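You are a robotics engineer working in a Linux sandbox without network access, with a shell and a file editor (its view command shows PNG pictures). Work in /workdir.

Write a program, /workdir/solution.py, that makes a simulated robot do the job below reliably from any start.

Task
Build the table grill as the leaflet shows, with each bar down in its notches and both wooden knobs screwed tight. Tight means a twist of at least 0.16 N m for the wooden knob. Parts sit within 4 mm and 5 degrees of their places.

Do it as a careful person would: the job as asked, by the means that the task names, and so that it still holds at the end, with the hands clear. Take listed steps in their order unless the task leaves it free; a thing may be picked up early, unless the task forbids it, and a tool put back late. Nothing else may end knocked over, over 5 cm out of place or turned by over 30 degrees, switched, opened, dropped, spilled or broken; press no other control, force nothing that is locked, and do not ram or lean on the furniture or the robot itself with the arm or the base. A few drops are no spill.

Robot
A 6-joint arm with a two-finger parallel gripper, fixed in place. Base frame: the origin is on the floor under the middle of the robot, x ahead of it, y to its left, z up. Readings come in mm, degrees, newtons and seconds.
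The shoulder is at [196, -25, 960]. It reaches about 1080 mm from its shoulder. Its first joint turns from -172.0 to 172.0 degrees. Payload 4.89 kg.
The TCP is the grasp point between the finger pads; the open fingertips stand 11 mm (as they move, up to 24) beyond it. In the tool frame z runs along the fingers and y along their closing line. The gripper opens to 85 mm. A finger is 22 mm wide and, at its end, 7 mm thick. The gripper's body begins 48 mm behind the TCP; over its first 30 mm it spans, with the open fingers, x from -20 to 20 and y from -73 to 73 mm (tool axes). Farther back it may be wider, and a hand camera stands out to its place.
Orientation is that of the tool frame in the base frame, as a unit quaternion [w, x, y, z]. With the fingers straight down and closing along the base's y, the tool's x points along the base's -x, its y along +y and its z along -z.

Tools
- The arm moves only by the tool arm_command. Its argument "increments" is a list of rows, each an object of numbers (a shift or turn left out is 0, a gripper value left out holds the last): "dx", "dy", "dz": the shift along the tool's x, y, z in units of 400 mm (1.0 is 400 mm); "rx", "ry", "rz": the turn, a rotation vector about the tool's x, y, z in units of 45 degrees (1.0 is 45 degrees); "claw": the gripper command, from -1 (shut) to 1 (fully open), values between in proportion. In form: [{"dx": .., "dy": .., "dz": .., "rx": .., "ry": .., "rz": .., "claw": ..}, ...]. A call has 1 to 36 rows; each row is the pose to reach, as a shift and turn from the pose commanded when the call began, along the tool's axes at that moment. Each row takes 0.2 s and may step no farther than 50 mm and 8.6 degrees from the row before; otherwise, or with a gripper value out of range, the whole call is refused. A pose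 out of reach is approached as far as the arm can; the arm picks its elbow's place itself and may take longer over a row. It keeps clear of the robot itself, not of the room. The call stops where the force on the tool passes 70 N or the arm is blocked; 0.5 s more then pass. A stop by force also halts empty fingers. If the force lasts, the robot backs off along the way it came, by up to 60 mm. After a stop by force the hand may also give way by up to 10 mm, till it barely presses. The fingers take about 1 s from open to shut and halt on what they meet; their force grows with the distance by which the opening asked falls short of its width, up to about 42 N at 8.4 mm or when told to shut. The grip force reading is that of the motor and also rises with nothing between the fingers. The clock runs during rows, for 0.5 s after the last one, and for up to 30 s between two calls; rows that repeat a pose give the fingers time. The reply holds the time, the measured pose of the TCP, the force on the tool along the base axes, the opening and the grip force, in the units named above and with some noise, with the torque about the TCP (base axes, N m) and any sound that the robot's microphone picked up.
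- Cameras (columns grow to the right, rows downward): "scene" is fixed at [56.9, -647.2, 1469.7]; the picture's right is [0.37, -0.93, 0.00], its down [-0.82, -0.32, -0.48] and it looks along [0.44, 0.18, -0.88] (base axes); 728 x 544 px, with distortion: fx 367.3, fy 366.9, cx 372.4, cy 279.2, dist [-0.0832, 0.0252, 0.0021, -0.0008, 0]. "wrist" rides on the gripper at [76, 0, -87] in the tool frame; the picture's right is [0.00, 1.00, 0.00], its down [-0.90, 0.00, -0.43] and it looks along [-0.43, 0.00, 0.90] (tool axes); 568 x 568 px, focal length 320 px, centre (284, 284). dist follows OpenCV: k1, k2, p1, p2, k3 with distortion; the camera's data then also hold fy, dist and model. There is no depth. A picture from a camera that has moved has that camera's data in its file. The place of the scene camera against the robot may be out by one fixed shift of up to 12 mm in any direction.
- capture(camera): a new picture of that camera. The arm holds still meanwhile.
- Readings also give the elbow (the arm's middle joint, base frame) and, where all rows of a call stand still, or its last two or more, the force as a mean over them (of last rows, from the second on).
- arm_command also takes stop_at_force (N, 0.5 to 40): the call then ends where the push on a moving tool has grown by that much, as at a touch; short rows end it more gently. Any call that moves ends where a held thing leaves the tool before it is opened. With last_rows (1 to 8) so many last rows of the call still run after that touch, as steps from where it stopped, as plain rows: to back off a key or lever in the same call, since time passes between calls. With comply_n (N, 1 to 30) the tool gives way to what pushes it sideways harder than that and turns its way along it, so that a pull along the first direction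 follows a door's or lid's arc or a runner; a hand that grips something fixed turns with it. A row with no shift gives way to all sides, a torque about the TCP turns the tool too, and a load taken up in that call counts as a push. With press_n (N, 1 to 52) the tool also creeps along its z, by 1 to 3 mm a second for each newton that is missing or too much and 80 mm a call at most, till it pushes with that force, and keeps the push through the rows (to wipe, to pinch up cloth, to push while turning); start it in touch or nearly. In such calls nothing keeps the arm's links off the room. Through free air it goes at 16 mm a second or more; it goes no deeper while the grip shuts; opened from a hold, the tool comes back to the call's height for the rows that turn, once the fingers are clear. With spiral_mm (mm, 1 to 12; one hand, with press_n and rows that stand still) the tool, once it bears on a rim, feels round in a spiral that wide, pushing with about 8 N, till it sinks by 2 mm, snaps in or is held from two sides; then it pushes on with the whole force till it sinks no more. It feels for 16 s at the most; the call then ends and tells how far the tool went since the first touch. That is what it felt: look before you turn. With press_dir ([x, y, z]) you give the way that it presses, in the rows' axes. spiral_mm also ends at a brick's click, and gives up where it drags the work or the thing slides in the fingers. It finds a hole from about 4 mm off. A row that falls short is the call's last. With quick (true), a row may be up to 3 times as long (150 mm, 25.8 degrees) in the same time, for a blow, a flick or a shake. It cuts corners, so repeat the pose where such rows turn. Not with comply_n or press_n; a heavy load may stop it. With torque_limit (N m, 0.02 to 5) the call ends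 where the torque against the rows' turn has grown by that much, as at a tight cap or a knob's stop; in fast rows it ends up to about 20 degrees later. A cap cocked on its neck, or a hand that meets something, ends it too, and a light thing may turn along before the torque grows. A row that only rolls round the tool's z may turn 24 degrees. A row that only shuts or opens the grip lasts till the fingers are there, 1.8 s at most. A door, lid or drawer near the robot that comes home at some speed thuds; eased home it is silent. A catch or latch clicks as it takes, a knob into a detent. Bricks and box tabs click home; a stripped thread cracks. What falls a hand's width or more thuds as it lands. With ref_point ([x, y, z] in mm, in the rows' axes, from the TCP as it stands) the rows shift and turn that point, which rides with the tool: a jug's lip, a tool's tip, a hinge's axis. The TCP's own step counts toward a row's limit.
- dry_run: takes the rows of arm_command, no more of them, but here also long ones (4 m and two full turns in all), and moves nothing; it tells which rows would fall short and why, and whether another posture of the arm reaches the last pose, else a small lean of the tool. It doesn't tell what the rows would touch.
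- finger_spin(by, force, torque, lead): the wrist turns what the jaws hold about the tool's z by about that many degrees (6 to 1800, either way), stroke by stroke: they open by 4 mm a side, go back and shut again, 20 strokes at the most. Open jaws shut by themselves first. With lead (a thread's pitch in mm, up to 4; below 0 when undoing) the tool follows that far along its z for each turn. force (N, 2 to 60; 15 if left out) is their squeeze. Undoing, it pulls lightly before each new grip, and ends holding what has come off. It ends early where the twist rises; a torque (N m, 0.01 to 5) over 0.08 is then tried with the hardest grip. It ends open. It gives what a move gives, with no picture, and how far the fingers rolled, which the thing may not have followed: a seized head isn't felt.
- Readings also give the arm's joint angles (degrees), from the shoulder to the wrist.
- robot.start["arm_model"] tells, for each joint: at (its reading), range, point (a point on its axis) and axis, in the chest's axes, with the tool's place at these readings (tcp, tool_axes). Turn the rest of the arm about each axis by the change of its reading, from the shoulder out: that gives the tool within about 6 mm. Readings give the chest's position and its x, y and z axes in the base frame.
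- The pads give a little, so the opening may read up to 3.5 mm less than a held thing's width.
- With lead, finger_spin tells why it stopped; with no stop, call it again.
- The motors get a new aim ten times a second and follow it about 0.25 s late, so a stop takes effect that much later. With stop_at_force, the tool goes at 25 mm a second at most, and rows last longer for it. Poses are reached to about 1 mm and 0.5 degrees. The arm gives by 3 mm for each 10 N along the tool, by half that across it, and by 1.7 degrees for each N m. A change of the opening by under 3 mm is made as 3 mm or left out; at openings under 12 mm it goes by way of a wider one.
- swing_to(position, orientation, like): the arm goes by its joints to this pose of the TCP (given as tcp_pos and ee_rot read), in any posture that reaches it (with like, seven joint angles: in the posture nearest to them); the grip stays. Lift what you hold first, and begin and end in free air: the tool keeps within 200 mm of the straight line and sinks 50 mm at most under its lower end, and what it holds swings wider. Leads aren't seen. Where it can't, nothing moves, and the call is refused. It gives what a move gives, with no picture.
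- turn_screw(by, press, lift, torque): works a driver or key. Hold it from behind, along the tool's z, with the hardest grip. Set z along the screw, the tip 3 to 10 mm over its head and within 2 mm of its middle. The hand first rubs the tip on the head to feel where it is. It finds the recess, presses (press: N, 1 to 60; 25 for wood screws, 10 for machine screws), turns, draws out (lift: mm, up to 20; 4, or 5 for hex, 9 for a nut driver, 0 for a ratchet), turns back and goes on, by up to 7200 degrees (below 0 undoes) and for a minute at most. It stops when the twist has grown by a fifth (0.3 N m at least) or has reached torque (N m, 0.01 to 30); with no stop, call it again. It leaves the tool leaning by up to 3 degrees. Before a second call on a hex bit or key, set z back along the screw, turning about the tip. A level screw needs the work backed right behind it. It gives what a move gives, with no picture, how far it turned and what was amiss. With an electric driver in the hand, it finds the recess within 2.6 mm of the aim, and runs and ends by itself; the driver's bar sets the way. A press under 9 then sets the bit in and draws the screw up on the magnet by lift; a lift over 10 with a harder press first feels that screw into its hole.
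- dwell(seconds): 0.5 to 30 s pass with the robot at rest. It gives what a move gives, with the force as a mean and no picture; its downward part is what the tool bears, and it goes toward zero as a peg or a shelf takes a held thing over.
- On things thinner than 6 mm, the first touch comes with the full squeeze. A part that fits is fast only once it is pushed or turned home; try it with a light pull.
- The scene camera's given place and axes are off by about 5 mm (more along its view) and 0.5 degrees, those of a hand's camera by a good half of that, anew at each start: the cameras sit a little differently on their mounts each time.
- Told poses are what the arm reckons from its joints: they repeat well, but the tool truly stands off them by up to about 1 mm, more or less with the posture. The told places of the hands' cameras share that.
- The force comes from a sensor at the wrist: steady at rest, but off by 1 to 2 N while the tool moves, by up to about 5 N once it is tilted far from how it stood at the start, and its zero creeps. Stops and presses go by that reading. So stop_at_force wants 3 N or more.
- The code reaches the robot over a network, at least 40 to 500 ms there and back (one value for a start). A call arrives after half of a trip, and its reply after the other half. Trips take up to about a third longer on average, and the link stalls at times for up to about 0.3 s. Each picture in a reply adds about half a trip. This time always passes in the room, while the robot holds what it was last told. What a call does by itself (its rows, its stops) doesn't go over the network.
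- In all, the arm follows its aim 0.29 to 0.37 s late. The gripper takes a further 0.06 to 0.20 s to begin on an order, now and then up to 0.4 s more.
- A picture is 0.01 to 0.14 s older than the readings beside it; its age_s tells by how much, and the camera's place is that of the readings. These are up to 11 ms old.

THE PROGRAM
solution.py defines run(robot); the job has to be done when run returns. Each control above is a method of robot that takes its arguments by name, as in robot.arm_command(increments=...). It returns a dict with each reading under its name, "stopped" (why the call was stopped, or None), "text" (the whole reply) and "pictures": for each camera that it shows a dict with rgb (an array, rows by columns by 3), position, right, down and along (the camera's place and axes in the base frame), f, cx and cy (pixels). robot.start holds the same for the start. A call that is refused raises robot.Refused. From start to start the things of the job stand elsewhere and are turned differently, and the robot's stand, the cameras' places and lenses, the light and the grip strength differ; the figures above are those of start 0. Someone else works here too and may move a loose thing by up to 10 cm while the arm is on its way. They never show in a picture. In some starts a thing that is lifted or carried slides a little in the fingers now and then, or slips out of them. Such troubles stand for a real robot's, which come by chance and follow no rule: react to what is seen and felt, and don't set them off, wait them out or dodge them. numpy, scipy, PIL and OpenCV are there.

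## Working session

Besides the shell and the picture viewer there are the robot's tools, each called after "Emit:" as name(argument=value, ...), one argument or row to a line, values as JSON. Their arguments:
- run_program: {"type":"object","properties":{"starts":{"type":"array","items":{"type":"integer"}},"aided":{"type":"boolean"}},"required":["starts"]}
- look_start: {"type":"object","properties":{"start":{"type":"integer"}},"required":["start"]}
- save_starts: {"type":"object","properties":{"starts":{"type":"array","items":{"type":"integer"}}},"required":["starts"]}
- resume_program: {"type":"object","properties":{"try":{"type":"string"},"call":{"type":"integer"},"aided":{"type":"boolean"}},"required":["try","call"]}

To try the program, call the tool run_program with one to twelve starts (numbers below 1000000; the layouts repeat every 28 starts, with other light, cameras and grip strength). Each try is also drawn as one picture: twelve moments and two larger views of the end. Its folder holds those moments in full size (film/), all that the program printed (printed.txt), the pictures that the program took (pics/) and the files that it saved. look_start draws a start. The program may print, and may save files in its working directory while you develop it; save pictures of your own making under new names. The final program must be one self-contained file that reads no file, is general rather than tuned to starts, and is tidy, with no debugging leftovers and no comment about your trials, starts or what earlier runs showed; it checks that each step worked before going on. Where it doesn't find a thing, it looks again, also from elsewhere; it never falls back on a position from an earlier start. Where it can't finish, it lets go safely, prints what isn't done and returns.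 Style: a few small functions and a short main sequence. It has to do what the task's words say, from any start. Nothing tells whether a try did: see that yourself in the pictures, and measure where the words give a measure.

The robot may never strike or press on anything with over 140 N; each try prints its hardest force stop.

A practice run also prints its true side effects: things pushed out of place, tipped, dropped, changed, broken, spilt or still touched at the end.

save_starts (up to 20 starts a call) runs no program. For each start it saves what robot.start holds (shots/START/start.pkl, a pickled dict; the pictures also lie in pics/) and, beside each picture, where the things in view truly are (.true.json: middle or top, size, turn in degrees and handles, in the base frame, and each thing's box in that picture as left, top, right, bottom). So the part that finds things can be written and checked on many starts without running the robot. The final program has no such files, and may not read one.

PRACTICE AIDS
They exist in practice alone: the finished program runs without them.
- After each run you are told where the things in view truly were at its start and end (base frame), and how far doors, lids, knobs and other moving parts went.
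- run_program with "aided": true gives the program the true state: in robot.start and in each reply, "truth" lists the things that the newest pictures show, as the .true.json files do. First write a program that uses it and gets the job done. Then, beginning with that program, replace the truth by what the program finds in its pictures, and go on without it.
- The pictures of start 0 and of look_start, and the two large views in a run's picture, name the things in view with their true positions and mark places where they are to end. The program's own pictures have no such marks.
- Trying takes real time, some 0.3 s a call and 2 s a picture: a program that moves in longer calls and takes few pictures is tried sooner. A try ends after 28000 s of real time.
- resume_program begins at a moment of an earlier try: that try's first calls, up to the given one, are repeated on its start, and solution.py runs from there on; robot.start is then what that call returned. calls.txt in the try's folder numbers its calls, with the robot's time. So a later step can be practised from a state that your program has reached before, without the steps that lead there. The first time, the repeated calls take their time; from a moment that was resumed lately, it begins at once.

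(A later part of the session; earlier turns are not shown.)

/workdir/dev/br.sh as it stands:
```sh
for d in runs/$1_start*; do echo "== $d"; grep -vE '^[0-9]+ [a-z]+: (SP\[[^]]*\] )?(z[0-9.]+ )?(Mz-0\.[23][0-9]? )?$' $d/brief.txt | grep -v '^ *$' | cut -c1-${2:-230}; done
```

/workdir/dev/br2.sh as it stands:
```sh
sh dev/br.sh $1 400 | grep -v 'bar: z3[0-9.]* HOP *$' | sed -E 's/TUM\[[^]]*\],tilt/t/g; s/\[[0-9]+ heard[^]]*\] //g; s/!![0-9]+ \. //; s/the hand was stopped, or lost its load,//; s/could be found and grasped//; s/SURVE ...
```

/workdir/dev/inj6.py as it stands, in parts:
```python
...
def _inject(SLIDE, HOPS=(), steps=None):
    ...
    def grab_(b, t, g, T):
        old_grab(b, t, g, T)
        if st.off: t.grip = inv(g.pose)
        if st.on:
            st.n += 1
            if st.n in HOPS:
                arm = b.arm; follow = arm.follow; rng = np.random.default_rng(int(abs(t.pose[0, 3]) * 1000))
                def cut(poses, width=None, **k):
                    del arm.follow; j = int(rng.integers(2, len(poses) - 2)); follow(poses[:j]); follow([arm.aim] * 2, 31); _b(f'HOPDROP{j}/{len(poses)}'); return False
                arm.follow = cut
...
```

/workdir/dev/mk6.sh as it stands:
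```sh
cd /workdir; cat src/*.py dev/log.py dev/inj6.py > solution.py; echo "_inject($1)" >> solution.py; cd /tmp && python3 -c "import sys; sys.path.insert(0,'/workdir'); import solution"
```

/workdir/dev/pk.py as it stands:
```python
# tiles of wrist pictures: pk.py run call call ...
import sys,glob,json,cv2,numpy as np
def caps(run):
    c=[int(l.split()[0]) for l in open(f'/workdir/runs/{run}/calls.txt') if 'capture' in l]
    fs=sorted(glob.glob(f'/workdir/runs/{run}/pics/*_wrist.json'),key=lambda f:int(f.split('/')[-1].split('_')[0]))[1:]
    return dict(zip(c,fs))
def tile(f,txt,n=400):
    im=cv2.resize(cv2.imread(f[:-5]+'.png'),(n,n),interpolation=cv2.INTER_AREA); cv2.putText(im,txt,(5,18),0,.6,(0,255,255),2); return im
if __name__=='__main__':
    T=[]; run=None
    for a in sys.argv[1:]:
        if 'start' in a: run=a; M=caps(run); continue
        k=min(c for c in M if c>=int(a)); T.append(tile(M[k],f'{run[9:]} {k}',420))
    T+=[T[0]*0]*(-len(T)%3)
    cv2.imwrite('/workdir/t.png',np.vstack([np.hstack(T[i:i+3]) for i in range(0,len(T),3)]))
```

```bash
cd /workdir; sed -i 's/j = int(rng.integers(2, len(poses) - 2));/j = 5;/; s/if st.n in HOPS:/if not hasattr(t, "dropped") and HOPS:/; s/del arm.follow; j/del arm.follow\n                    if len(poses) < 10: return follow(poses)\n                    t.dropped = 1; j/' dev/inj6.py; sh dev/mk6.sh '{},(1,),[6,7,8,9,10,11,12,13]'; tail -22 solution.py | head -14
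```

```text
            t.slid = True; st.off = SLIDE[t.name]; _b(f'INJ{st.off}')
        old_seize(b, t, g, raised(T, st.off))
    def grab_(b, t, g, T):
        old_grab(b, t, g, T)
        if st.off: t.grip = inv(g.pose)
        if st.on:
            st.n += 1
            if not hasattr(t, "dropped") and HOPS:
                arm = b.arm; follow = arm.follow; rng = np.random.default_rng(int(abs(t.pose[0, 3]) * 1000))
                def cut(poses, width=None, **k):
                    del arm.follow
                    if len(poses) < 10: return follow(poses)
                    t.dropped = 1; j = 5; follow(poses[:j]); follow([arm.aim] * 2, 31); _b(f'HOPDROP{j}/{len(poses)}'); return False
                arm.follow = cut
```

Emit:
run_program(
  starts=[1056,1051,1049,1055],
  aided=true,
)

```text
start 1056: the program ran to its end; ended at 967 s after 278 calls; force stops 0; side effects: none; picture: runs/081_start1056/film.png
truly, at the start (base frame, mm): grill firebox middle [741.0, 56.0, 793.0], turned -87.0 degrees; ash pan middle [587.0, 360.0, 759.0], turned 81.0 degrees; coal grate middle [809.0, 381.0, 760.0], turned -61.0 degrees; notched comb middle [537.0, -7.0, 781.0], turned -79.0 degrees; notched comb middle [574.0, 0.0, 781.0], turned -79.0 degrees; grill bar middle [791.0, -176.0, 791.0], turned -83.0 degrees; grill bar middle [796.0, -213.0, 791.0], turned -83.0 degrees; grill bar middle [800.0, -251.0, 791.0], turned -83.0 degrees; grill bar middle [805.0, -289.0, 791.0], turned -83.0 degrees; grill bar middle [810.0, -326.0, 791.0], turned -83.0 degrees; grill bar middle [815.0, -364.0, 791.0], turned -83.0 degrees; drip cup middle [614.0, -188.0, 765.0], turned -165.0 degrees; fat gutter middle [630.0, -344.0, 759.0], turned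 -70.0 degrees; wooden knob middle [699.0, -503.0, 766.0], turned 90.0 degrees; wooden knob middle [553.0, -174.0, 766.0], turned 109.0 degrees; comb stand middle [556.0, -3.0, 758.0], turned -79.0 degrees
truly, at the end (base frame, mm): grill firebox middle [742.0, 56.0, 793.0], turned -84.0 degrees; ash pan middle [587.0, 360.0, 759.0], turned 81.0 degrees; notched comb middle [816.0, 64.0, 839.0], turned -84.0 degrees; notched comb middle [716.0, 54.0, 834.0], turned -84.0 degrees; grill bar middle [791.0, -184.0, 801.0], turned -83.0 degrees; grill bar middle [801.0, -252.0, 803.0], turned 97.0 degrees; grill bar middle [805.0, -289.0, 791.0], turned -83.0 degrees; grill bar middle [810.0, -326.0, 791.0], turned -83.0 degrees; drip cup middle [614.0, -188.0, 765.0], turned -165.0 degrees; fat gutter middle [630.0, -344.0, 759.0], turned -70.0 degrees; wooden knob middle [699.0, -503.0, 766.0], turned 90.0 degrees; wooden knob middle [553.0, -174.0, 766.0], turned 109.0 degrees; bar rack middle [803.0, -270.0, 775.0], turned -83.0 degrees; comb stand middle [556.0, -3.0, 758.0], turned -79.0 degrees; leaflet middle [1045.0, 55.0, 883.0], turned -91.0 degrees

start 1051: the program ran to its end; ended at 2086 s after 598 calls; force stops 0; side effects: none; picture: runs/081_start1051/film.png
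truly, at the start (base frame, mm): grill firebox middle [759.0, 44.0, 793.0], turned -90.0 degrees; ash pan middle [671.0, 370.0, 759.0], turned -76.0 degrees; coal grate middle [889.0, 375.0, 760.0], turned 76.0 degrees; notched comb middle [582.0, 104.0, 781.0], turned -81.0 degrees; notched comb middle [620.0, 111.0, 781.0], turned -81.0 degrees; grill bar middle [818.0, -191.0, 791.0], turned -94.0 degrees; grill bar middle [816.0, -228.0, 791.0], turned -94.0 degrees; grill bar middle [813.0, -266.0, 791.0], turned -94.0 degrees; grill bar middle [811.0, -304.0, 791.0], turned -94.0 degrees; grill bar middle [808.0, -342.0, 791.0], turned -94.0 degrees; grill bar middle [805.0, -380.0, 791.0], turned -94.0 degrees; drip cup middle [912.0, -45.0, 765.0], turned 116.0 degrees; fat gutter middle [669.0, -290.0, 759.0], turned -84.0 degrees; wooden knob middle [855.0, -458.0, 766.0], turned 141.0 degrees; wooden knob middle [588.0, -183.0, 766.0], turned 99.0 degrees
truly, at the end (base frame, mm): grill firebox middle [759.0, 44.0, 793.0], turned -90.0 degrees; ash pan middle [671.0, 370.0, 759.0], turned -76.0 degrees; coal grate middle [889.0, 375.0, 760.0], turned 76.0 degrees; notched comb middle [834.0, 44.0, 839.0], turned -90.0 degrees; notched comb middle [733.0, 44.0, 834.0], turned -90.0 degrees; grill bar middle [784.0, 139.0, 853.0], turned -90.0 degrees; grill bar middle [783.0, 101.0, 853.0], turned 90.0 degrees; grill bar middle [783.0, 25.0, 853.0], turned 90.0 degrees; grill bar middle [810.0, -307.0, 803.0], turned 86.0 degrees; grill bar middle [809.0, -342.0, 803.0], turned 86.0 degrees; grill bar middle [782.0, 63.0, 853.0], turned 90.0 degrees; drip cup middle [912.0, -45.0, 765.0], turned 116.0 degrees; fat gutter middle [669.0, -290.0, 759.0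], turned -84.0 degrees; wooden knob middle [855.0, -458.0, 766.0], turned 141.0 degrees; wooden knob middle [588.0, -183.0, 766.0], turned 99.0 degrees; bar rack middle [812.0, -287.0, 775.0], turned -94.0 degrees

start 1049: the program ran to its end; ended at 1171 s after 368 calls; force stops 0; side effects: none; picture: runs/081_start1049/film.png
truly, at the start (base frame, mm): grill firebox middle [787.0, 75.0, 793.0], turned -100.0 degrees; ash pan middle [641.0, 425.0, 759.0], turned 82.0 degrees; coal grate middle [960.0, 416.0, 760.0], turned -97.0 degrees; notched comb middle [544.0, 107.0, 781.0], turned -105.0 degrees; notched comb middle [580.0, 97.0, 781.0], turned -105.0 degrees; grill bar middle [833.0, -179.0, 791.0], turned -94.0 degrees; grill bar middle [830.0, -217.0, 791.0], turned -94.0 degrees; grill bar middle [828.0, -254.0, 791.0], turned -94.0 degrees; grill bar middle [825.0, -292.0, 791.0], turned -94.0 degrees; grill bar middle [823.0, -330.0, 791.0], turned -94.0 degrees; grill bar middle [820.0, -368.0, 791.0], turned -94.0 degrees; drip cup middle [672.0, -182.0, 765.0], turned 74.0 degrees; fat gutter middle [525.0, -162.0, 759.0], turned -92.0 degrees; wooden knob middle [688.0, -403.0, 766.0], turned -89.0 degrees; wooden knob middle [639.0, -255.0, 766.0], turned -26.0 degrees; comb stand middle [562.0, 102.0, 758.0], turned -105.0 degrees
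truly, at the end (base frame, mm): grill firebox middle [787.0, 75.0, 793.0], turned -100.0 degrees; ash pan middle [641.0, 425.0, 759.0], turned 82.0 degrees; coal grate middle [960.0, 416.0, 760.0], turned -97.0 degrees; notched comb middle [860.0, 61.0, 839.0], turned -100.0 degrees; notched comb middle [762.0, 79.0, 834.0], turned -100.0 degrees; grill bar middle [826.0, 164.0, 853.0], turned -100.0 degrees; grill bar middle [830.0, -218.0, 803.0], turned -94.0 degrees; grill bar middle [828.0, -255.0, 791.0], turned -94.0 degrees; grill bar middle [825.0, -293.0, 791.0], turned -94.0 degrees; grill bar middle [823.0, -330.0, 791.0], turned -94.0 degrees; grill bar middle [820.0, -368.0, 791.0], turned -94.0 degrees; drip cup middle [672.0, -182.0, 765.0], turned 74.0 degrees; fat gutter middle [525.0, -162.0, 759.0], turned -92.0 degrees; wooden knob middle [688.0, -403.0, 766.0], turned -89.0 degrees; wooden knob middle [639.0, -255.0, 766.0], turned -26.0 degrees; bar rack middle [827.0, -274.0, 775.0], turned -94.0 degrees

start 1055: the program ran to its end; ended at 661 s after 196 calls; force stops 0; side effects: none; picture: runs/081_start1055/film.png
truly, at the start (base frame, mm): grill firebox middle [780.0, 109.0, 793.0], turned -87.0 degrees; ash pan middle [633.0, 548.0, 759.0], turned 86.0 degrees; coal grate middle [876.0, 435.0, 760.0], turned -153.0 degrees; notched comb middle [577.0, 107.0, 781.0], turned -84.0 degrees; notched comb middle [614.0, 112.0, 781.0], turned -84.0 degrees; grill bar middle [824.0, -130.0, 791.0], turned -88.0 degrees; grill bar middle [826.0, -168.0, 791.0], turned -88.0 degrees; grill bar middle [827.0, -206.0, 791.0], turned -88.0 degrees; grill bar middle [828.0, -244.0, 791.0], turned -88.0 degrees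; grill bar middle [829.0, -282.0, 791.0], turned -88.0 degrees; grill bar middle [831.0, -320.0, 791.0], turned -88.0 degrees; drip cup middle [670.0, -346.0, 765.0], turned -159.0 degrees; fat gutter middle [605.0, -283.0, 759.0], turned 86.0 degrees; wooden knob middle [596.0, -79.0, 766.0], turned -156.0 degrees; wooden knob middle [834.0, -446.0, 766.0], turned 132.0 degrees; comb stand middle [595.0, 109.0, 758.0], turned -84.0 degrees
truly, at the end (base frame, mm): grill firebox middle [780.0, 109.0, 793.0], turned -87.0 degrees; notched comb middle [854.0, 113.0, 839.0], turned -87.0 degrees; notched comb middle [754.0, 108.0, 834.0], turned -87.0 degrees; grill bar middle [800.0, 205.0, 853.0], turned -87.0 degrees; grill bar middle [824.0, -138.0, 801.0], turned -88.0 degrees; grill bar middle [827.0, -206.0, 791.0], turned -88.0 degrees; grill bar middle [828.0, -244.0, 791.0], turned -88.0 degrees; grill bar middle [829.0, -282.0, 791.0], turned -88.0 degrees; grill bar middle [831.0, -320.0, 791.0], turned -88.0 degrees; drip cup middle [670.0, -346.0, 765.0], turned -159.0 degrees; fat gutter middle [605.0, -283.0, 759.0], turned 86.0 degrees; wooden knob middle [596.0, -79.0, 766.0], turned -156.0 degrees; wooden knob middle [834.0, -446.0, 766.0], turned 132.0 degrees; bar rack middle [828.0, -225.0, 775.0], turned -88.0 degrees; leaflet middle [1099.0, 4.0, 883.0], turned -95.0 degrees; comb stand middle [595.0, 109.0, 758.0], turned -84.0 degrees
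```

```bash
cd /workdir; sh dev/br2.sh 081
```

```text
/081_start1049| |96 bar: HOPDROP5/10 z49.4 HOP |108 bar: t138/139  DETOUR COST200 SETDOWN z61.6 |127 bar: t138/139  DETOUR COST200 SETDOWN z61.9 |147 bar: t138/139  DETOUR COST200 SETDOWN z62.1 |167 bar: t138/139  DETOUR COST200 SETDOWN z62.0 |187 bar: t138/139  DETOUR COST200 SETDOWN z61.9 |207 bar: t138/138  DETOUR COST200 SETDOWN z61.5 |227 bar: t138/137  DETOUR COST200 SETDOWN z62.0 |247 bar: t138/140  DETOUR COST200 SETDOWN z61.9 |267 bar: t138/139  DETOUR COST200 SETDOWN z61.8 |287 bar: t138/139  DETOUR COST200 SETDOWN z61.7 |307 bar: t138/139  DETOUR COST200 SETDOWN z62.1 |327 bar: t138/139  DETOUR COST200 SETDOWN z62.1 |347 bar: t138/139  DETOUR COST200 SETDOWN z62.0 |END 368 t1171 cpu343|
/081_start1051| |96 bar: HOPDROP5/10 z49.6 HOP |108 bar: t138/133  DETOUR COST100 SETDOWN z50.0 |126 bar: t78/93  DETOUR COST100 !!137 the hand met something above the bar |137 bar: t62/62  DETOUR SETDOWN z29.5 |156 bar: t0/1 z102.2 |179 bar: HOPDROP5/10 z48.9 HOP |191 bar: t0/179 TUM unseen HOPDROP5/10 z48.4 HOP |215 bar: t138/137 t138/139  DETOUR TUM unseen  DETOUR z31.4 HOP |246 bar: TUM unseen  DETOUR  DETOUR z102.9 |276 bar: TUM unseen  DETOUR HOPDROP5/10 z47.7 HOP |296 bar: t88/87 t88/87  DETOUR COST100 SETDOWN z29.8 |322 bar: t0/1 z102.0 |345 bar: t138/139  DETOUR COST200 SETDOWN z61.8 |363 bar: t138/139  DETOUR COST200 SETDOWN z61.6 |381 bar: t138/139  DETOUR COST200 SETDOWN z61.5 |399 bar: t138/139  DETOUR COST200 SETDOWN z61.9 |417 bar: t138/139  DETOUR COST200 SETDOWN z61.8 |435 bar: t138/139  DETOUR COST200 SETDOWN z61.6 |453 bar: t138/139  DETOUR COST200 SETDOWN z61.9 |471 bar: t138/139  DETOUR COST200 SETDOWN z61.3 |489 bar: t138/139  DETOUR COST200 SETDOWN z61.3 |507 bar: t138/139  DETOUR COST200 SETDOWN z61.7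 |525 bar: t138/139  DETOUR COST200 SETDOWN z62.0 |543 bar: t138/139  DETOUR COST200 SETDOWN z61.7 |561 bar: t138/140  DETOUR COST200 SETDOWN z62.0 |579 bar: t138/139  DETOUR COST200 SETDOWN z61.7 |END 598 t2086 cpu593|
/081_start1055| |96 bar: HOPDROP5/10 z48.6 HOP |108 bar: t138/133  DETOUR COST100 SETDOWN z53.1 |126 bar: t88/86  DETOUR COST115 !!138 the hand met something above the bar |138 bar: t88/91  DETOUR COST100 !!149 the hand met something above the bar |149 bar: t88/90  DETOUR COST115 !!161 the hand met something above the bar |161 bar: t88/90  DETOUR COST100 !!172 the hand met something above the bar |172 bar: t87/86  DETOUR COST115 !!184 the hand met something above the bar |184 bar: t88/91  DETOUR COST100 !!195 the hand met something above the bar |END 196 t661 cpu257|
/081_start1056| |28 comb: T(-1,-1,7;-0) SLID75/83(0,0,2,0,-3,0) SP[1.7,-0.9,-3.1] z57.8 |49 comb: [58 in row 7: the held thing left the too 537,-8,933] !!58  as it rose |58 comb: t0/1 z63.0 |111 bar: HOPDROP5/10 z48.8 HOP |123 bar: t138/138  DETOUR COST100 SETDOWN z52.9 |141 bar: t86/85  DETOUR HOPDROP5/10 z49.0 HOP |159 bar: t138/138  DETOUR  DETOUR  DETOUR z30.9 HOP |180 bar:  DETOUR  DETOUR T(1,0,5;-2) z101.9 |204 bar:  DETOUR COST100 !!211 the hand met something above the bar |211 bar: t87/86  DETOUR COST115 !!222 the hand met something above the bar |222 bar: t88/86  DETOUR COST100 !!233 the hand met something above the bar |233 bar: t88/86  DETOUR COST115 !!244 the hand met something above the bar |244 bar: t88/87  DETOUR COST100 !!255 the hand met something above the bar |255 bar: t88/87  DETOUR COST115 !!266 the hand met something above the bar |266 bar: t88/87  DETOUR COST100 !!277 the hand met something above the bar |END 278 t966 cpu497|
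```

```bash
cd /workdir; awk '$1>=126 && $1<=150' runs/081_start1055/log.txt | cut -c1-150; awk '$1>=296 && $1<=322' runs/081_start1051/log.txt | grep -v "fit" | cut -c1-150;  cd dev; python pk.py 081_start1055 128 130 137 148 081_start1049 110 112
```

```text
126  321 build_in bar 
133  335   fit bar 3 12 0.76 [-0.1 -0.2 -0.   0.  -0.   0. ] hand true[-0.1 -2.4 -0.7] tilt0
133  335   fit bar 3 12 0.74 [-0.1 -0.2 -0.  -0.  -0.  -0. ] hand true[-0.3 -2.4 -0.7] tilt0
133  335   fit rack 3 12 0.51 [ 0.2 -0.1  0.  -0.  -0.  -0. ] hand 
133  335 tumbled true[-0.5,-2.,0.2],tilt88/86 cpu10
133  335 sight bar True true[-0.5 -2.   0.2] tilt88 cpu11
133  335 hop False cpu0
133  335 detour bar starts 12 goals 21 found True cpu15
133  335   grasp 64 w6.400000000000006 lean 4 slant -4 q6 157
133  335 take bar  
137  374   fit bar 1 4 0.88 [ 0.1 -0.   0.1  0.  -0.  -0. ]  true[-0.7 -1.9  0.1] tilt88
137  374   fit bar 4 4 0.73 [-0.  0. -0. -0. -0.  0.]  true[-0.5 -2.   0.3] tilt88
138  377     arm_co stop_a=5 [ 794.8 -132.7  830. ] F [ 1.  -0.3  0.5] Mz 0.02 w 14.4 row 8: the force on the tool 
138  377 !! MISHAP take the hand met something above the bar
138  377 build_in bar 
145  395   fit bar 3 12 0.75 [ 0.1 -0.  -0.  -0.  -0.   0. ] hand true[-0.  -2.4 -0.7] tilt0
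145  395   fit bar 3 12 0.74 [ 0.2 -0.1 -0.  -0.   0.   0. ] hand true[-0.2 -2.5 -0.7] tilt0
145  395   fit rack 3 12 0.52 [ 0.1  0.1 -0.  -0.  -0.   0. ] hand 
145  395 tumbled true[-0.4,-1.1,0.],tilt88/91 cpu10
145  395 sight bar True true[-0.4 -1.1  0. ] tilt88 cpu11
145  395 hop False cpu0
145  395 detour bar starts 12 goals 21 found True cpu16
145  395   grasp 63 w6.400000000000006 lean 20 slant -1 q6 -23
145  395 take bar  
148  429   fit bar 1 4 0.57 [0.2 0.1 0.1 0.  0.  0.1]  true[-0.6 -1.2 -0.1] tilt88
148  429   fit bar 4 4 0.64 [ 0.2  0.   0.  -0.  -0.   0. ]  true[-0.6 -1.2 -0. ] tilt88
149  432     arm_co stop_a=5 [ 815.9 -130.2  831.2] F [ 0.8  0.  -0.6] Mz -0.02 w 14.4 row 8: the force on the tool 
149  432 !! MISHAP take the hand met something above the bar
149  432 build_in bar 
296  980 hop True cpu1
296  980 build_in bar 
303  997 tumbled true[-1.1,-0.2,-0.3],tilt88/87 cpu14
309 1028 tumbled true[-0.9,0.,-0.8],tilt88/87 cpu16
309 1028 sight bar True true[-0.9  0.  -0.8] tilt88 cpu31
309 1028 hop False cpu0
309 1028 detour bar starts 19 goals 23 found True cpu3
309 1028   grasp 48 w20.837981620794118 lean 38 slant 38 q6 165
309 1028 take bar  
314 1066     arm_co stop_a=5 [ 814.5 -223.4  808.8] F [ 0.9 -0.6  0.4] Mz -0.09 w 28.9 
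315 1068     arm_co [ 814.9 -223.5  808.1] F [ 0.6 -1.8  0.8] Mz -0.08 w 20.3 
316 1071 set_down 
320 1085     arm_co stop_a=5 [ 814.3 -221.9  805.5] F [ 1.8 -2.   0.4] Mz -0.15 w 20.3 row 17: the force on the tool
320 1085   let go at z 29.8
321 1087     arm_co [ 814.8 -222.9  805.6] F [ 1.4 -1.9  0.3] Mz -0.16 w 28.9 
322 1089 build_in bar 
```

View /workdir/t.png

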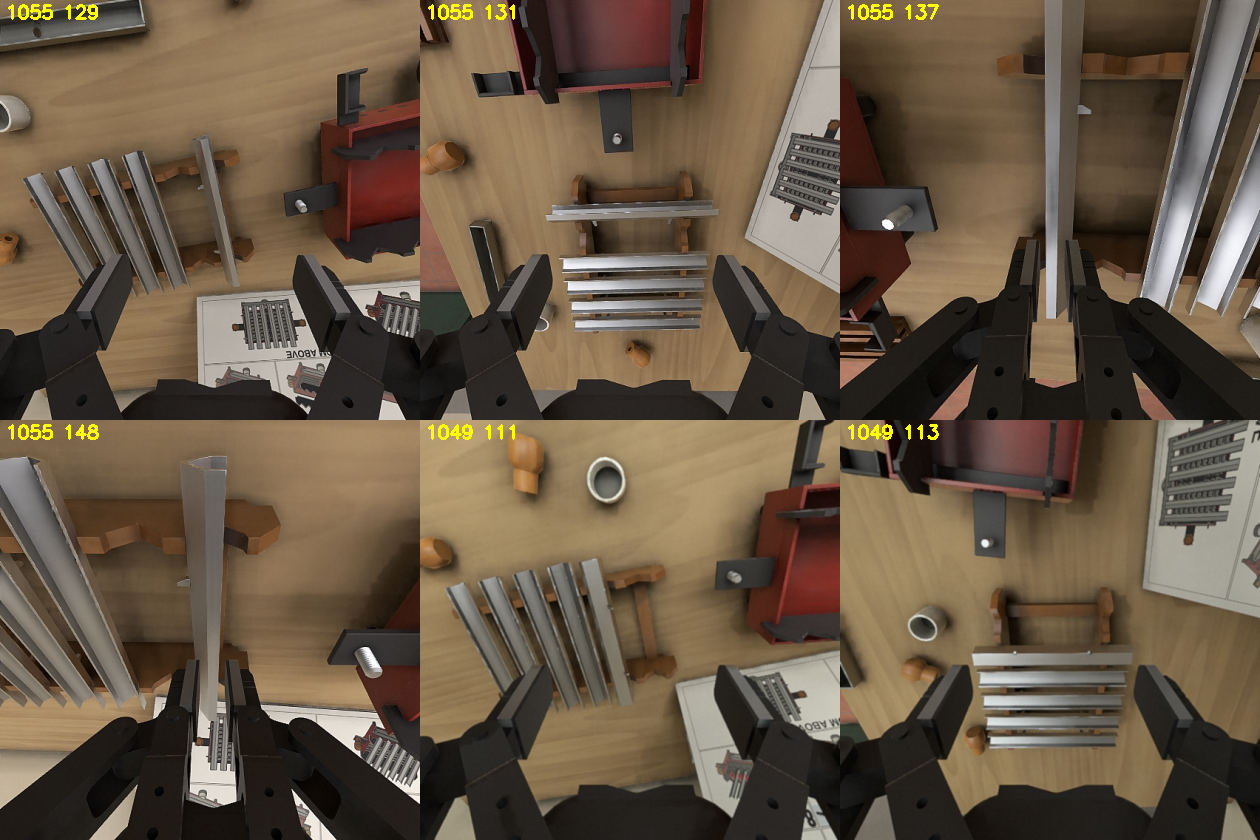

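```bash
cd /workdir && wc -l src/*.py && cat src/e_plan.py
```

```text
   57 src/a_geom.py
  173 src/b_models.py
  116 src/c_arm.py
  249 src/d_vision.py
  207 src/e_plan.py
  344 src/f_bench.py
  443 src/g_hands.py
   32 src/z_main.py
 1621 total

# ---------------------------------------------------------------- grasps

ROUND, FLAT, LONG = ("knob", "drip cup"), ("ash pan", "coal grate"), ("gutter", "comb", "bar")
LIFT = 38
SHALLOW = 100
SCOOP = 30
NOTCHES = (-95, -57, -19, 19, 57, 95)
LEANS = (0, 10, -10, 20, -20, -30, 30, -38, 38, -42, 42, -45, -48, -52, -56)
SLOPE = np.degrees(np.arctan2(74.4 - 69, 100))
STEPS = [
    *(("knob", frame((x, 0, 66))) for x in (-157.8, 157.8)),
    ("ash pan", frame((0, 0, 32))),
    ("coal grate", frame((0, 0, 53))),
    ("drip cup", frame((0, -97.2, 28))),
    ("gutter", frame((0, -97, 68))),
    ("comb", frame((0, -50, 59))),
    ("comb", frame((0, 50, 64.4))),
    *(("bar", frame((x, 0, 92), roll=SLOPE)) for x in NOTCHES),
]


class Grasp:
    """A hand pose in a part's frame (or in base), given by the fingertips. The jaws open by play beyond width,
    and where there is little room on one side, the open hand may keep to the other side by shift."""

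    def __init__(self, tip, width, play, yaw=0, tilt=0, cost=0, shift=0, base=frame()):
        self.pose = base @ tool(tip, yaw, tilt) @ frame((0, 0, -fingertip(width)))
        self.width, self.opening, self.spot = width, width + play, (*tip[:2], width)
        self.cost, self.shift = cost, shift


def dip(tilt):
    """How far the corner of a leaning fingertip hangs below its middle."""
    return 11 * abs(np.sin(np.radians(tilt)))


def round_grasps(height, width, tilts):
    """Grasps across a cylinder. Those from its side reach as far round it as the table allows where it lies."""
    depths = [8 if abs(tilt) < 45 else (14 - dip(abs(tilt) - 90)) / abs(np.sin(np.radians(tilt))) for tilt in tilts]
    return [Grasp(apply(frame((0, 0, height), pitch=-tilt), (0, 0, -depth)), width, play, 0, tilt, 20 - play)
            for tilt, depth in zip(tilts, depths) for play in (18, 10)]


def handle_grasps(height, thickness, length):
    return [Grasp((0, 0, height + dip(tilt)), width, 15, yaw, tilt, cost)
            for width, yaw, cost in ((thickness, 90, 0), (length, 0, 10)) for tilt in LEANS]


def lying_grasps(name, angles, offsets, height, play, tilts, shift=0, skews=(0,), cost=SHALLOW):
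    """Grasps across a part that lies rolled by one of the angles."""
    grasps = []
    for angle, x, skew in product(angles, offsets, skews):
        rest = frame(yaw=skew - heading(name, frame())) @ laid(name, angle)
        points = apply(rest, SHAPES[name].points)
        ys = points[abs(points[:, 0] - x) < 11.5, 1]
        grasps += [Grasp((x, (ys.min() + ys.max()) / 2, height + dip(tilt)), np.ptp(ys), play, yaw, tilt,
                         cost + abs(x) / 2, shift, inv(rest)) for yaw in (0, 180) for tilt in tilts]
    return grasps


GRASPS = {
    "firebox": [Grasp((0, 68.5, 68), 3, 11)],
    "knob": [*round_grasps(31, 32, (0, -60, -52, -70, 60, 52, 70, 80, -80, 90, -90, 100, -100, 110, -110, 125)),
             *round_grasps(6, 22, (90, -90, 115, -115))],
    "ash pan": handle_grasps(4, 12, 46),
    "coal grate": handle_grasps(6.5, 14.4, 39),
    # A cup that lies on its side is taken so that the camera looks into its mouth.
    "drip cup": [*(Grasp((0, 0, 12 + dip(tilt)), 36, 14, 0, tilt) for tilt in LEANS[:6]),
                 *round_grasps(25.5, 36, (-45, -52, -60, -90)), *round_grasps(8, 36, (130, -130))],
    "gutter": [*(Grasp((x, 0, z + dip(tilt)), 22, 7, 0, tilt, abs(x) / 2 + cost, 2.6) for x in (0, 25, -25, -50, -70)
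                 for z, cost in ((3.5, 0), (12.5, SHALLOW)) for tilt in LEANS[:8]),
               *lying_grasps("gutter", (90, 180), (0, 45, -45), 11, 20, (0, 20), 9.5)],
    # A comb that lies flat is taken by its edges and laid over a rim, where the wide open jaws can scoop it up.
    "comb": [*(Grasp((x, 0, z + dip(tilt)), 4, 10, 0, tilt, abs(x) / 2 + cost)
               for z, cost in ((26, 0), (33, 40), (41, SHALLOW)) for x in (0, 38, -38, 76, -76) for tilt in LEANS[:5]),
             *(Grasp((x, 0, 26), 4, 52, 0, tilt, abs(x) / 2 + 90) for x in (0, 38, -38) for tilt in (0, 20, -20)),
             *lying_grasps("comb", range(66, 115, 8), (0, 38, -38, 95, -95), 0.8, 10, (0,), 3.5)],
    # Between two bars there is room for the fingertips only. One that has rolled over is taken across,
    # with the fingertips reaching past it unless the table is in their way.
    "bar": [*(Grasp((0, y, 8 + dip(tilt)), 24.4, 8, 90, tilt, abs(y) / 2)
              for y in (0, 40, -40, 79, -79) for tilt in LEANS[:6]),
            *(Grasp((0, y, 18.3 + abs(tilt) / 8), 24.4, 6, 90, tilt, SHALLOW + abs(y) / 2)
              for y in (0, 30, -30) for tilt in LEANS[:6]),
            *lying_grasps("bar", (49, 90), (0, 30, -30), -5, 8, (0, 20)),
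            *lying_grasps("bar", (131,), (0, 30, -30), 7, 8, (0, 20)),
            *lying_grasps("bar", (41, 180), (0, 50, -50), 1, 8, (0, 20), cost=2 * SHALLOW)],
}
# A round part that is hemmed in is taken anyhow. It may turn in the jaws, so it has to be laid down again.
MAKESHIFT = {name: [*lying_grasps(name, (90,), (0,), 5, 7, (0, 22, -22), 2.5, (0, 30, -30, 60, -60)),
                    *lying_grasps(name, (90,), (0, 12, -12), 5, 7, (0, 22, -22), 2.5, (90,)),
                    *lying_grasps(name, (180,), (0,), 10, 7, (0, 22, -22), 2.5)] for name in ROUND}


def turns(name):
    """The turns about its upright axis that leave a part looking the same."""
    return [frame(yaw=yaw) for yaw in range(0, 360, 15 if name in ROUND else 180)]


def clearance(T, width, obstacles, level):
    """The least gap between the hand, the wrist or the forearm at T and the obstacle points or the table."""
    q = joints(T, 7)
    if q is None:
        return -99
    elbow, end, wrist, _ = links(q)
    bones = np.r_[np.linspace(elbow[:3, 3], end[:3, 3], 9)[4:], apply(end, [(0, 30, 0)]),
                  apply(end, [(0, 80, 0), (-35, SIDE, 0), (40, SIDE, 0)]), apply(wrist, [(0, 0, 25), (0, 0, -30)])]
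    room, near = np.repeat([FOREARM_ROOM, WRIST_ROOM], [6, 5]), apply(inv(T), obstacles)
    near = near[norm(near - (0, 0, -60), axis=1) < 150]
    gaps = [hand(round(width)).distance(near), apply(T, hand(round(width)).points)[:, 2] - level,
            bones[:, 2] - level - room, cdist(bones, obstacles[::5]).min(1) - room]
    return np.concatenate(gaps).min()


def between_pads(g, T, points):
    """Whether any of the points would lie well between the pads in the grasp at T."""
    return (abs(apply(inv(T), points) - (0, 0, fingertip(g.width) - 19)) < (9, g.opening / 2, 16)).all(1).any()


def over(T, level):
    """The pose at carrying height above T."""
    return drawn_in(raised(T, max(level + 195 - T[2, 3], 0)))


def backed(T, distance):
    """The hand pose T, drawn upward in the plane of the pads."""
    up = np.array([0, 0, 1]) - T[2, 1] * T[:3, 1]
    return frame(distance * up / norm(up)) @ T


def aside(g, T, obstacles, level):
    """The pose of the open hand about the grasp at T."""
    options = [T @ frame((0, y, 0)) for y in (0, g.shift, -g.shift) if g.shift]
    return next((P for P in options if clearance(P, g.opening, obstacles, level) > 0.4), T)


def approach_cost(g, T, lift, obstacles, level):
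    """How awkward it is to come down to the grasp at T from lift above it; infinite if that can't be done."""
    if T[2, 2] > -0.3 or joints(T) is None or joints(raised(T, lift)) is None or joints(over(T, level), 3) is None:
        return np.inf
    gap, above = np.inf, raised(T, lift)
    for P in (aside(g, T, obstacles, level), backed(T, LIFT / 2), *line(above, over(T, level), 60), above):
        if (gap := min(gap, clearance(P, g.opening, obstacles, level))) < 0.4:
            return np.inf
    lean, slant = np.degrees([np.arccos(-T[2, 2] * 0.99999), abs(np.arcsin(T[2, 1]))])
    return lean + 3 * slant + 3 * max(10 - gap, 0) + abs(joints(T)[5]) / 20


def ways(name, poses, obstacles, level, grasps=None, lift=LIFT):
    """For each grasp that works on a part at one of the poses: the least cost of coming there, and that hand pose."""
    found = {}
    for g in GRASPS[name] if grasps is None else grasps:
        options = [pose @ turn @ g.pose for pose in poses for turn in turns(name)]
        costs = [approach_cost(g, T, lift, obstacles, level) for T in options]
        if min(costs) < np.inf:
            found[g] = min(costs), options[np.argmin(costs)]
    return found


def comb_picks(pose, obstacles, level, grasps):
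    """The ways to take a comb: by its faces, which the closing jaws may raise, or by its edges.
    Far from its middle, the edges hold only if there is room for the fingertips to reach below it."""
    def at(poses, grasps, points=obstacles):
        return ways("comb", poses, points, level, grasps)

    shape, side = SHAPES["comb"], np.sign(pose[2, 1])
    if apply(pose, shape.points)[:, 2].max() < level + 10:
        pose = frame((*apply(pose, shape.middle)[:2], level), heading("comb", pose)) @ laid("comb", 90 * side)
    faces, edges = [g for g in grasps if g.width < 10], [g for g in grasps if g.width > 10]
    found = at([pose], faces) or at([rolled("comb", pose, angle) for angle in (4, -4, 8, -8)], faces)
    if pose[2, 2] < 0.5:
        wide, points = [g for g in faces if g.opening > 40], np.r_[obstacles, apply(pose, shape.skin)]
        found = {**at([pose @ frame(roll=-SCOOP * side)], wide, points), **found}
    if pose[2, 2] < 0.75:
        room = min(apply(pose, shape.points)[:, 2].min() - level, 4.5)
        balanced = [g for g in edges if abs(g.spot[0]) < 50]
        found.update(at([raised(pose, -room)], edges if room > 4 else balanced) or at([pose], balanced))
    return found


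def picks(name, pose, obstacles, level, grasps=None):
    """The ways to take a part at that pose. The closing jaws may right a bar."""
    if name == "comb":
        return comb_picks(pose, obstacles, level, grasps or GRASPS[name])
    if name == "bar" and pose[2, 2] > 0.85:
        pose = max((rolled(name, pose, angle) for angle in range(-30, 31)), key=lambda T: T[2, 2])
    return ways(name, [pose], obstacles, level, grasps)


def best_way(here, there):
    """The least awkward grasp that works at both ends, and the hand poses there, or None."""
    g = min((g for g in here if g in there), key=lambda g: g.cost + here[g][0] + there[g][0], default=None)
    return g and (g, here[g][1], there[g][1])


def lift_of(seat):
    """How far above its seat a part hangs clear of the firebox and of what is on it."""
    return max(118 - seat[2, 3], LIFT)


def ways_to_seat(name, box, seat, obstacles, level):
    """A knob is first stood on its stud, and a bar is let into its notches from where the fingers still have room.
    A comb or the gutter may go in a little aslant, and then rights itself."""
    pivot, seat = frame(0.6 * SHAPES[name].middle), raised(seat, {"knob": 8, "bar": 10}.get(name, 0))
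    slants = (0, 3, -3, 6, -6) if name in ("comb", "gutter") else (0,)
    poses = [box @ seat @ pivot @ frame(roll=slant) @ inv(pivot) for slant in slants]
    return ways(name, poses, obstacles, level, lift=lift_of(seat))
```

```bash
cd /workdir && cat src/z_main.py
```

```text
# ---------------------------------------------------------------- the job

def get_bearings(bench):
    find_firebox(bench)
    for side in (1, -1):
        if missing(bench):
            survey(bench, side)


def attempt(action, bench, *details):
    try:
        action(bench, *details)
        return True
    except (Mishap, bench.robot.Refused, IndexError, ValueError) as trouble:
        print("Setback:", trouble)
        return False


def undone(bench):
    return [i for i, (_, seat) in enumerate(STEPS) if not (bench.seated(seat) and bench.seated(seat).checked)]


def run(robot):
    bench, tries = Bench(robot), [0] * len(STEPS)
    if attempt(get_bearings, bench) or attempt(get_bearings, bench):
        while (steps := undone(bench)) and tries[steps[0]] < 14:
            tries[steps[0]] += 1 if attempt(build_in, bench, *STEPS[steps[0]]) else 2
    attempt(free_hand, bench) or attempt(free_hand, bench)
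    left = [STEPS[i][0] for i in undone(bench)]
    print("Not built in: " + ", ".join(left) if left else "The grill is built.")
```

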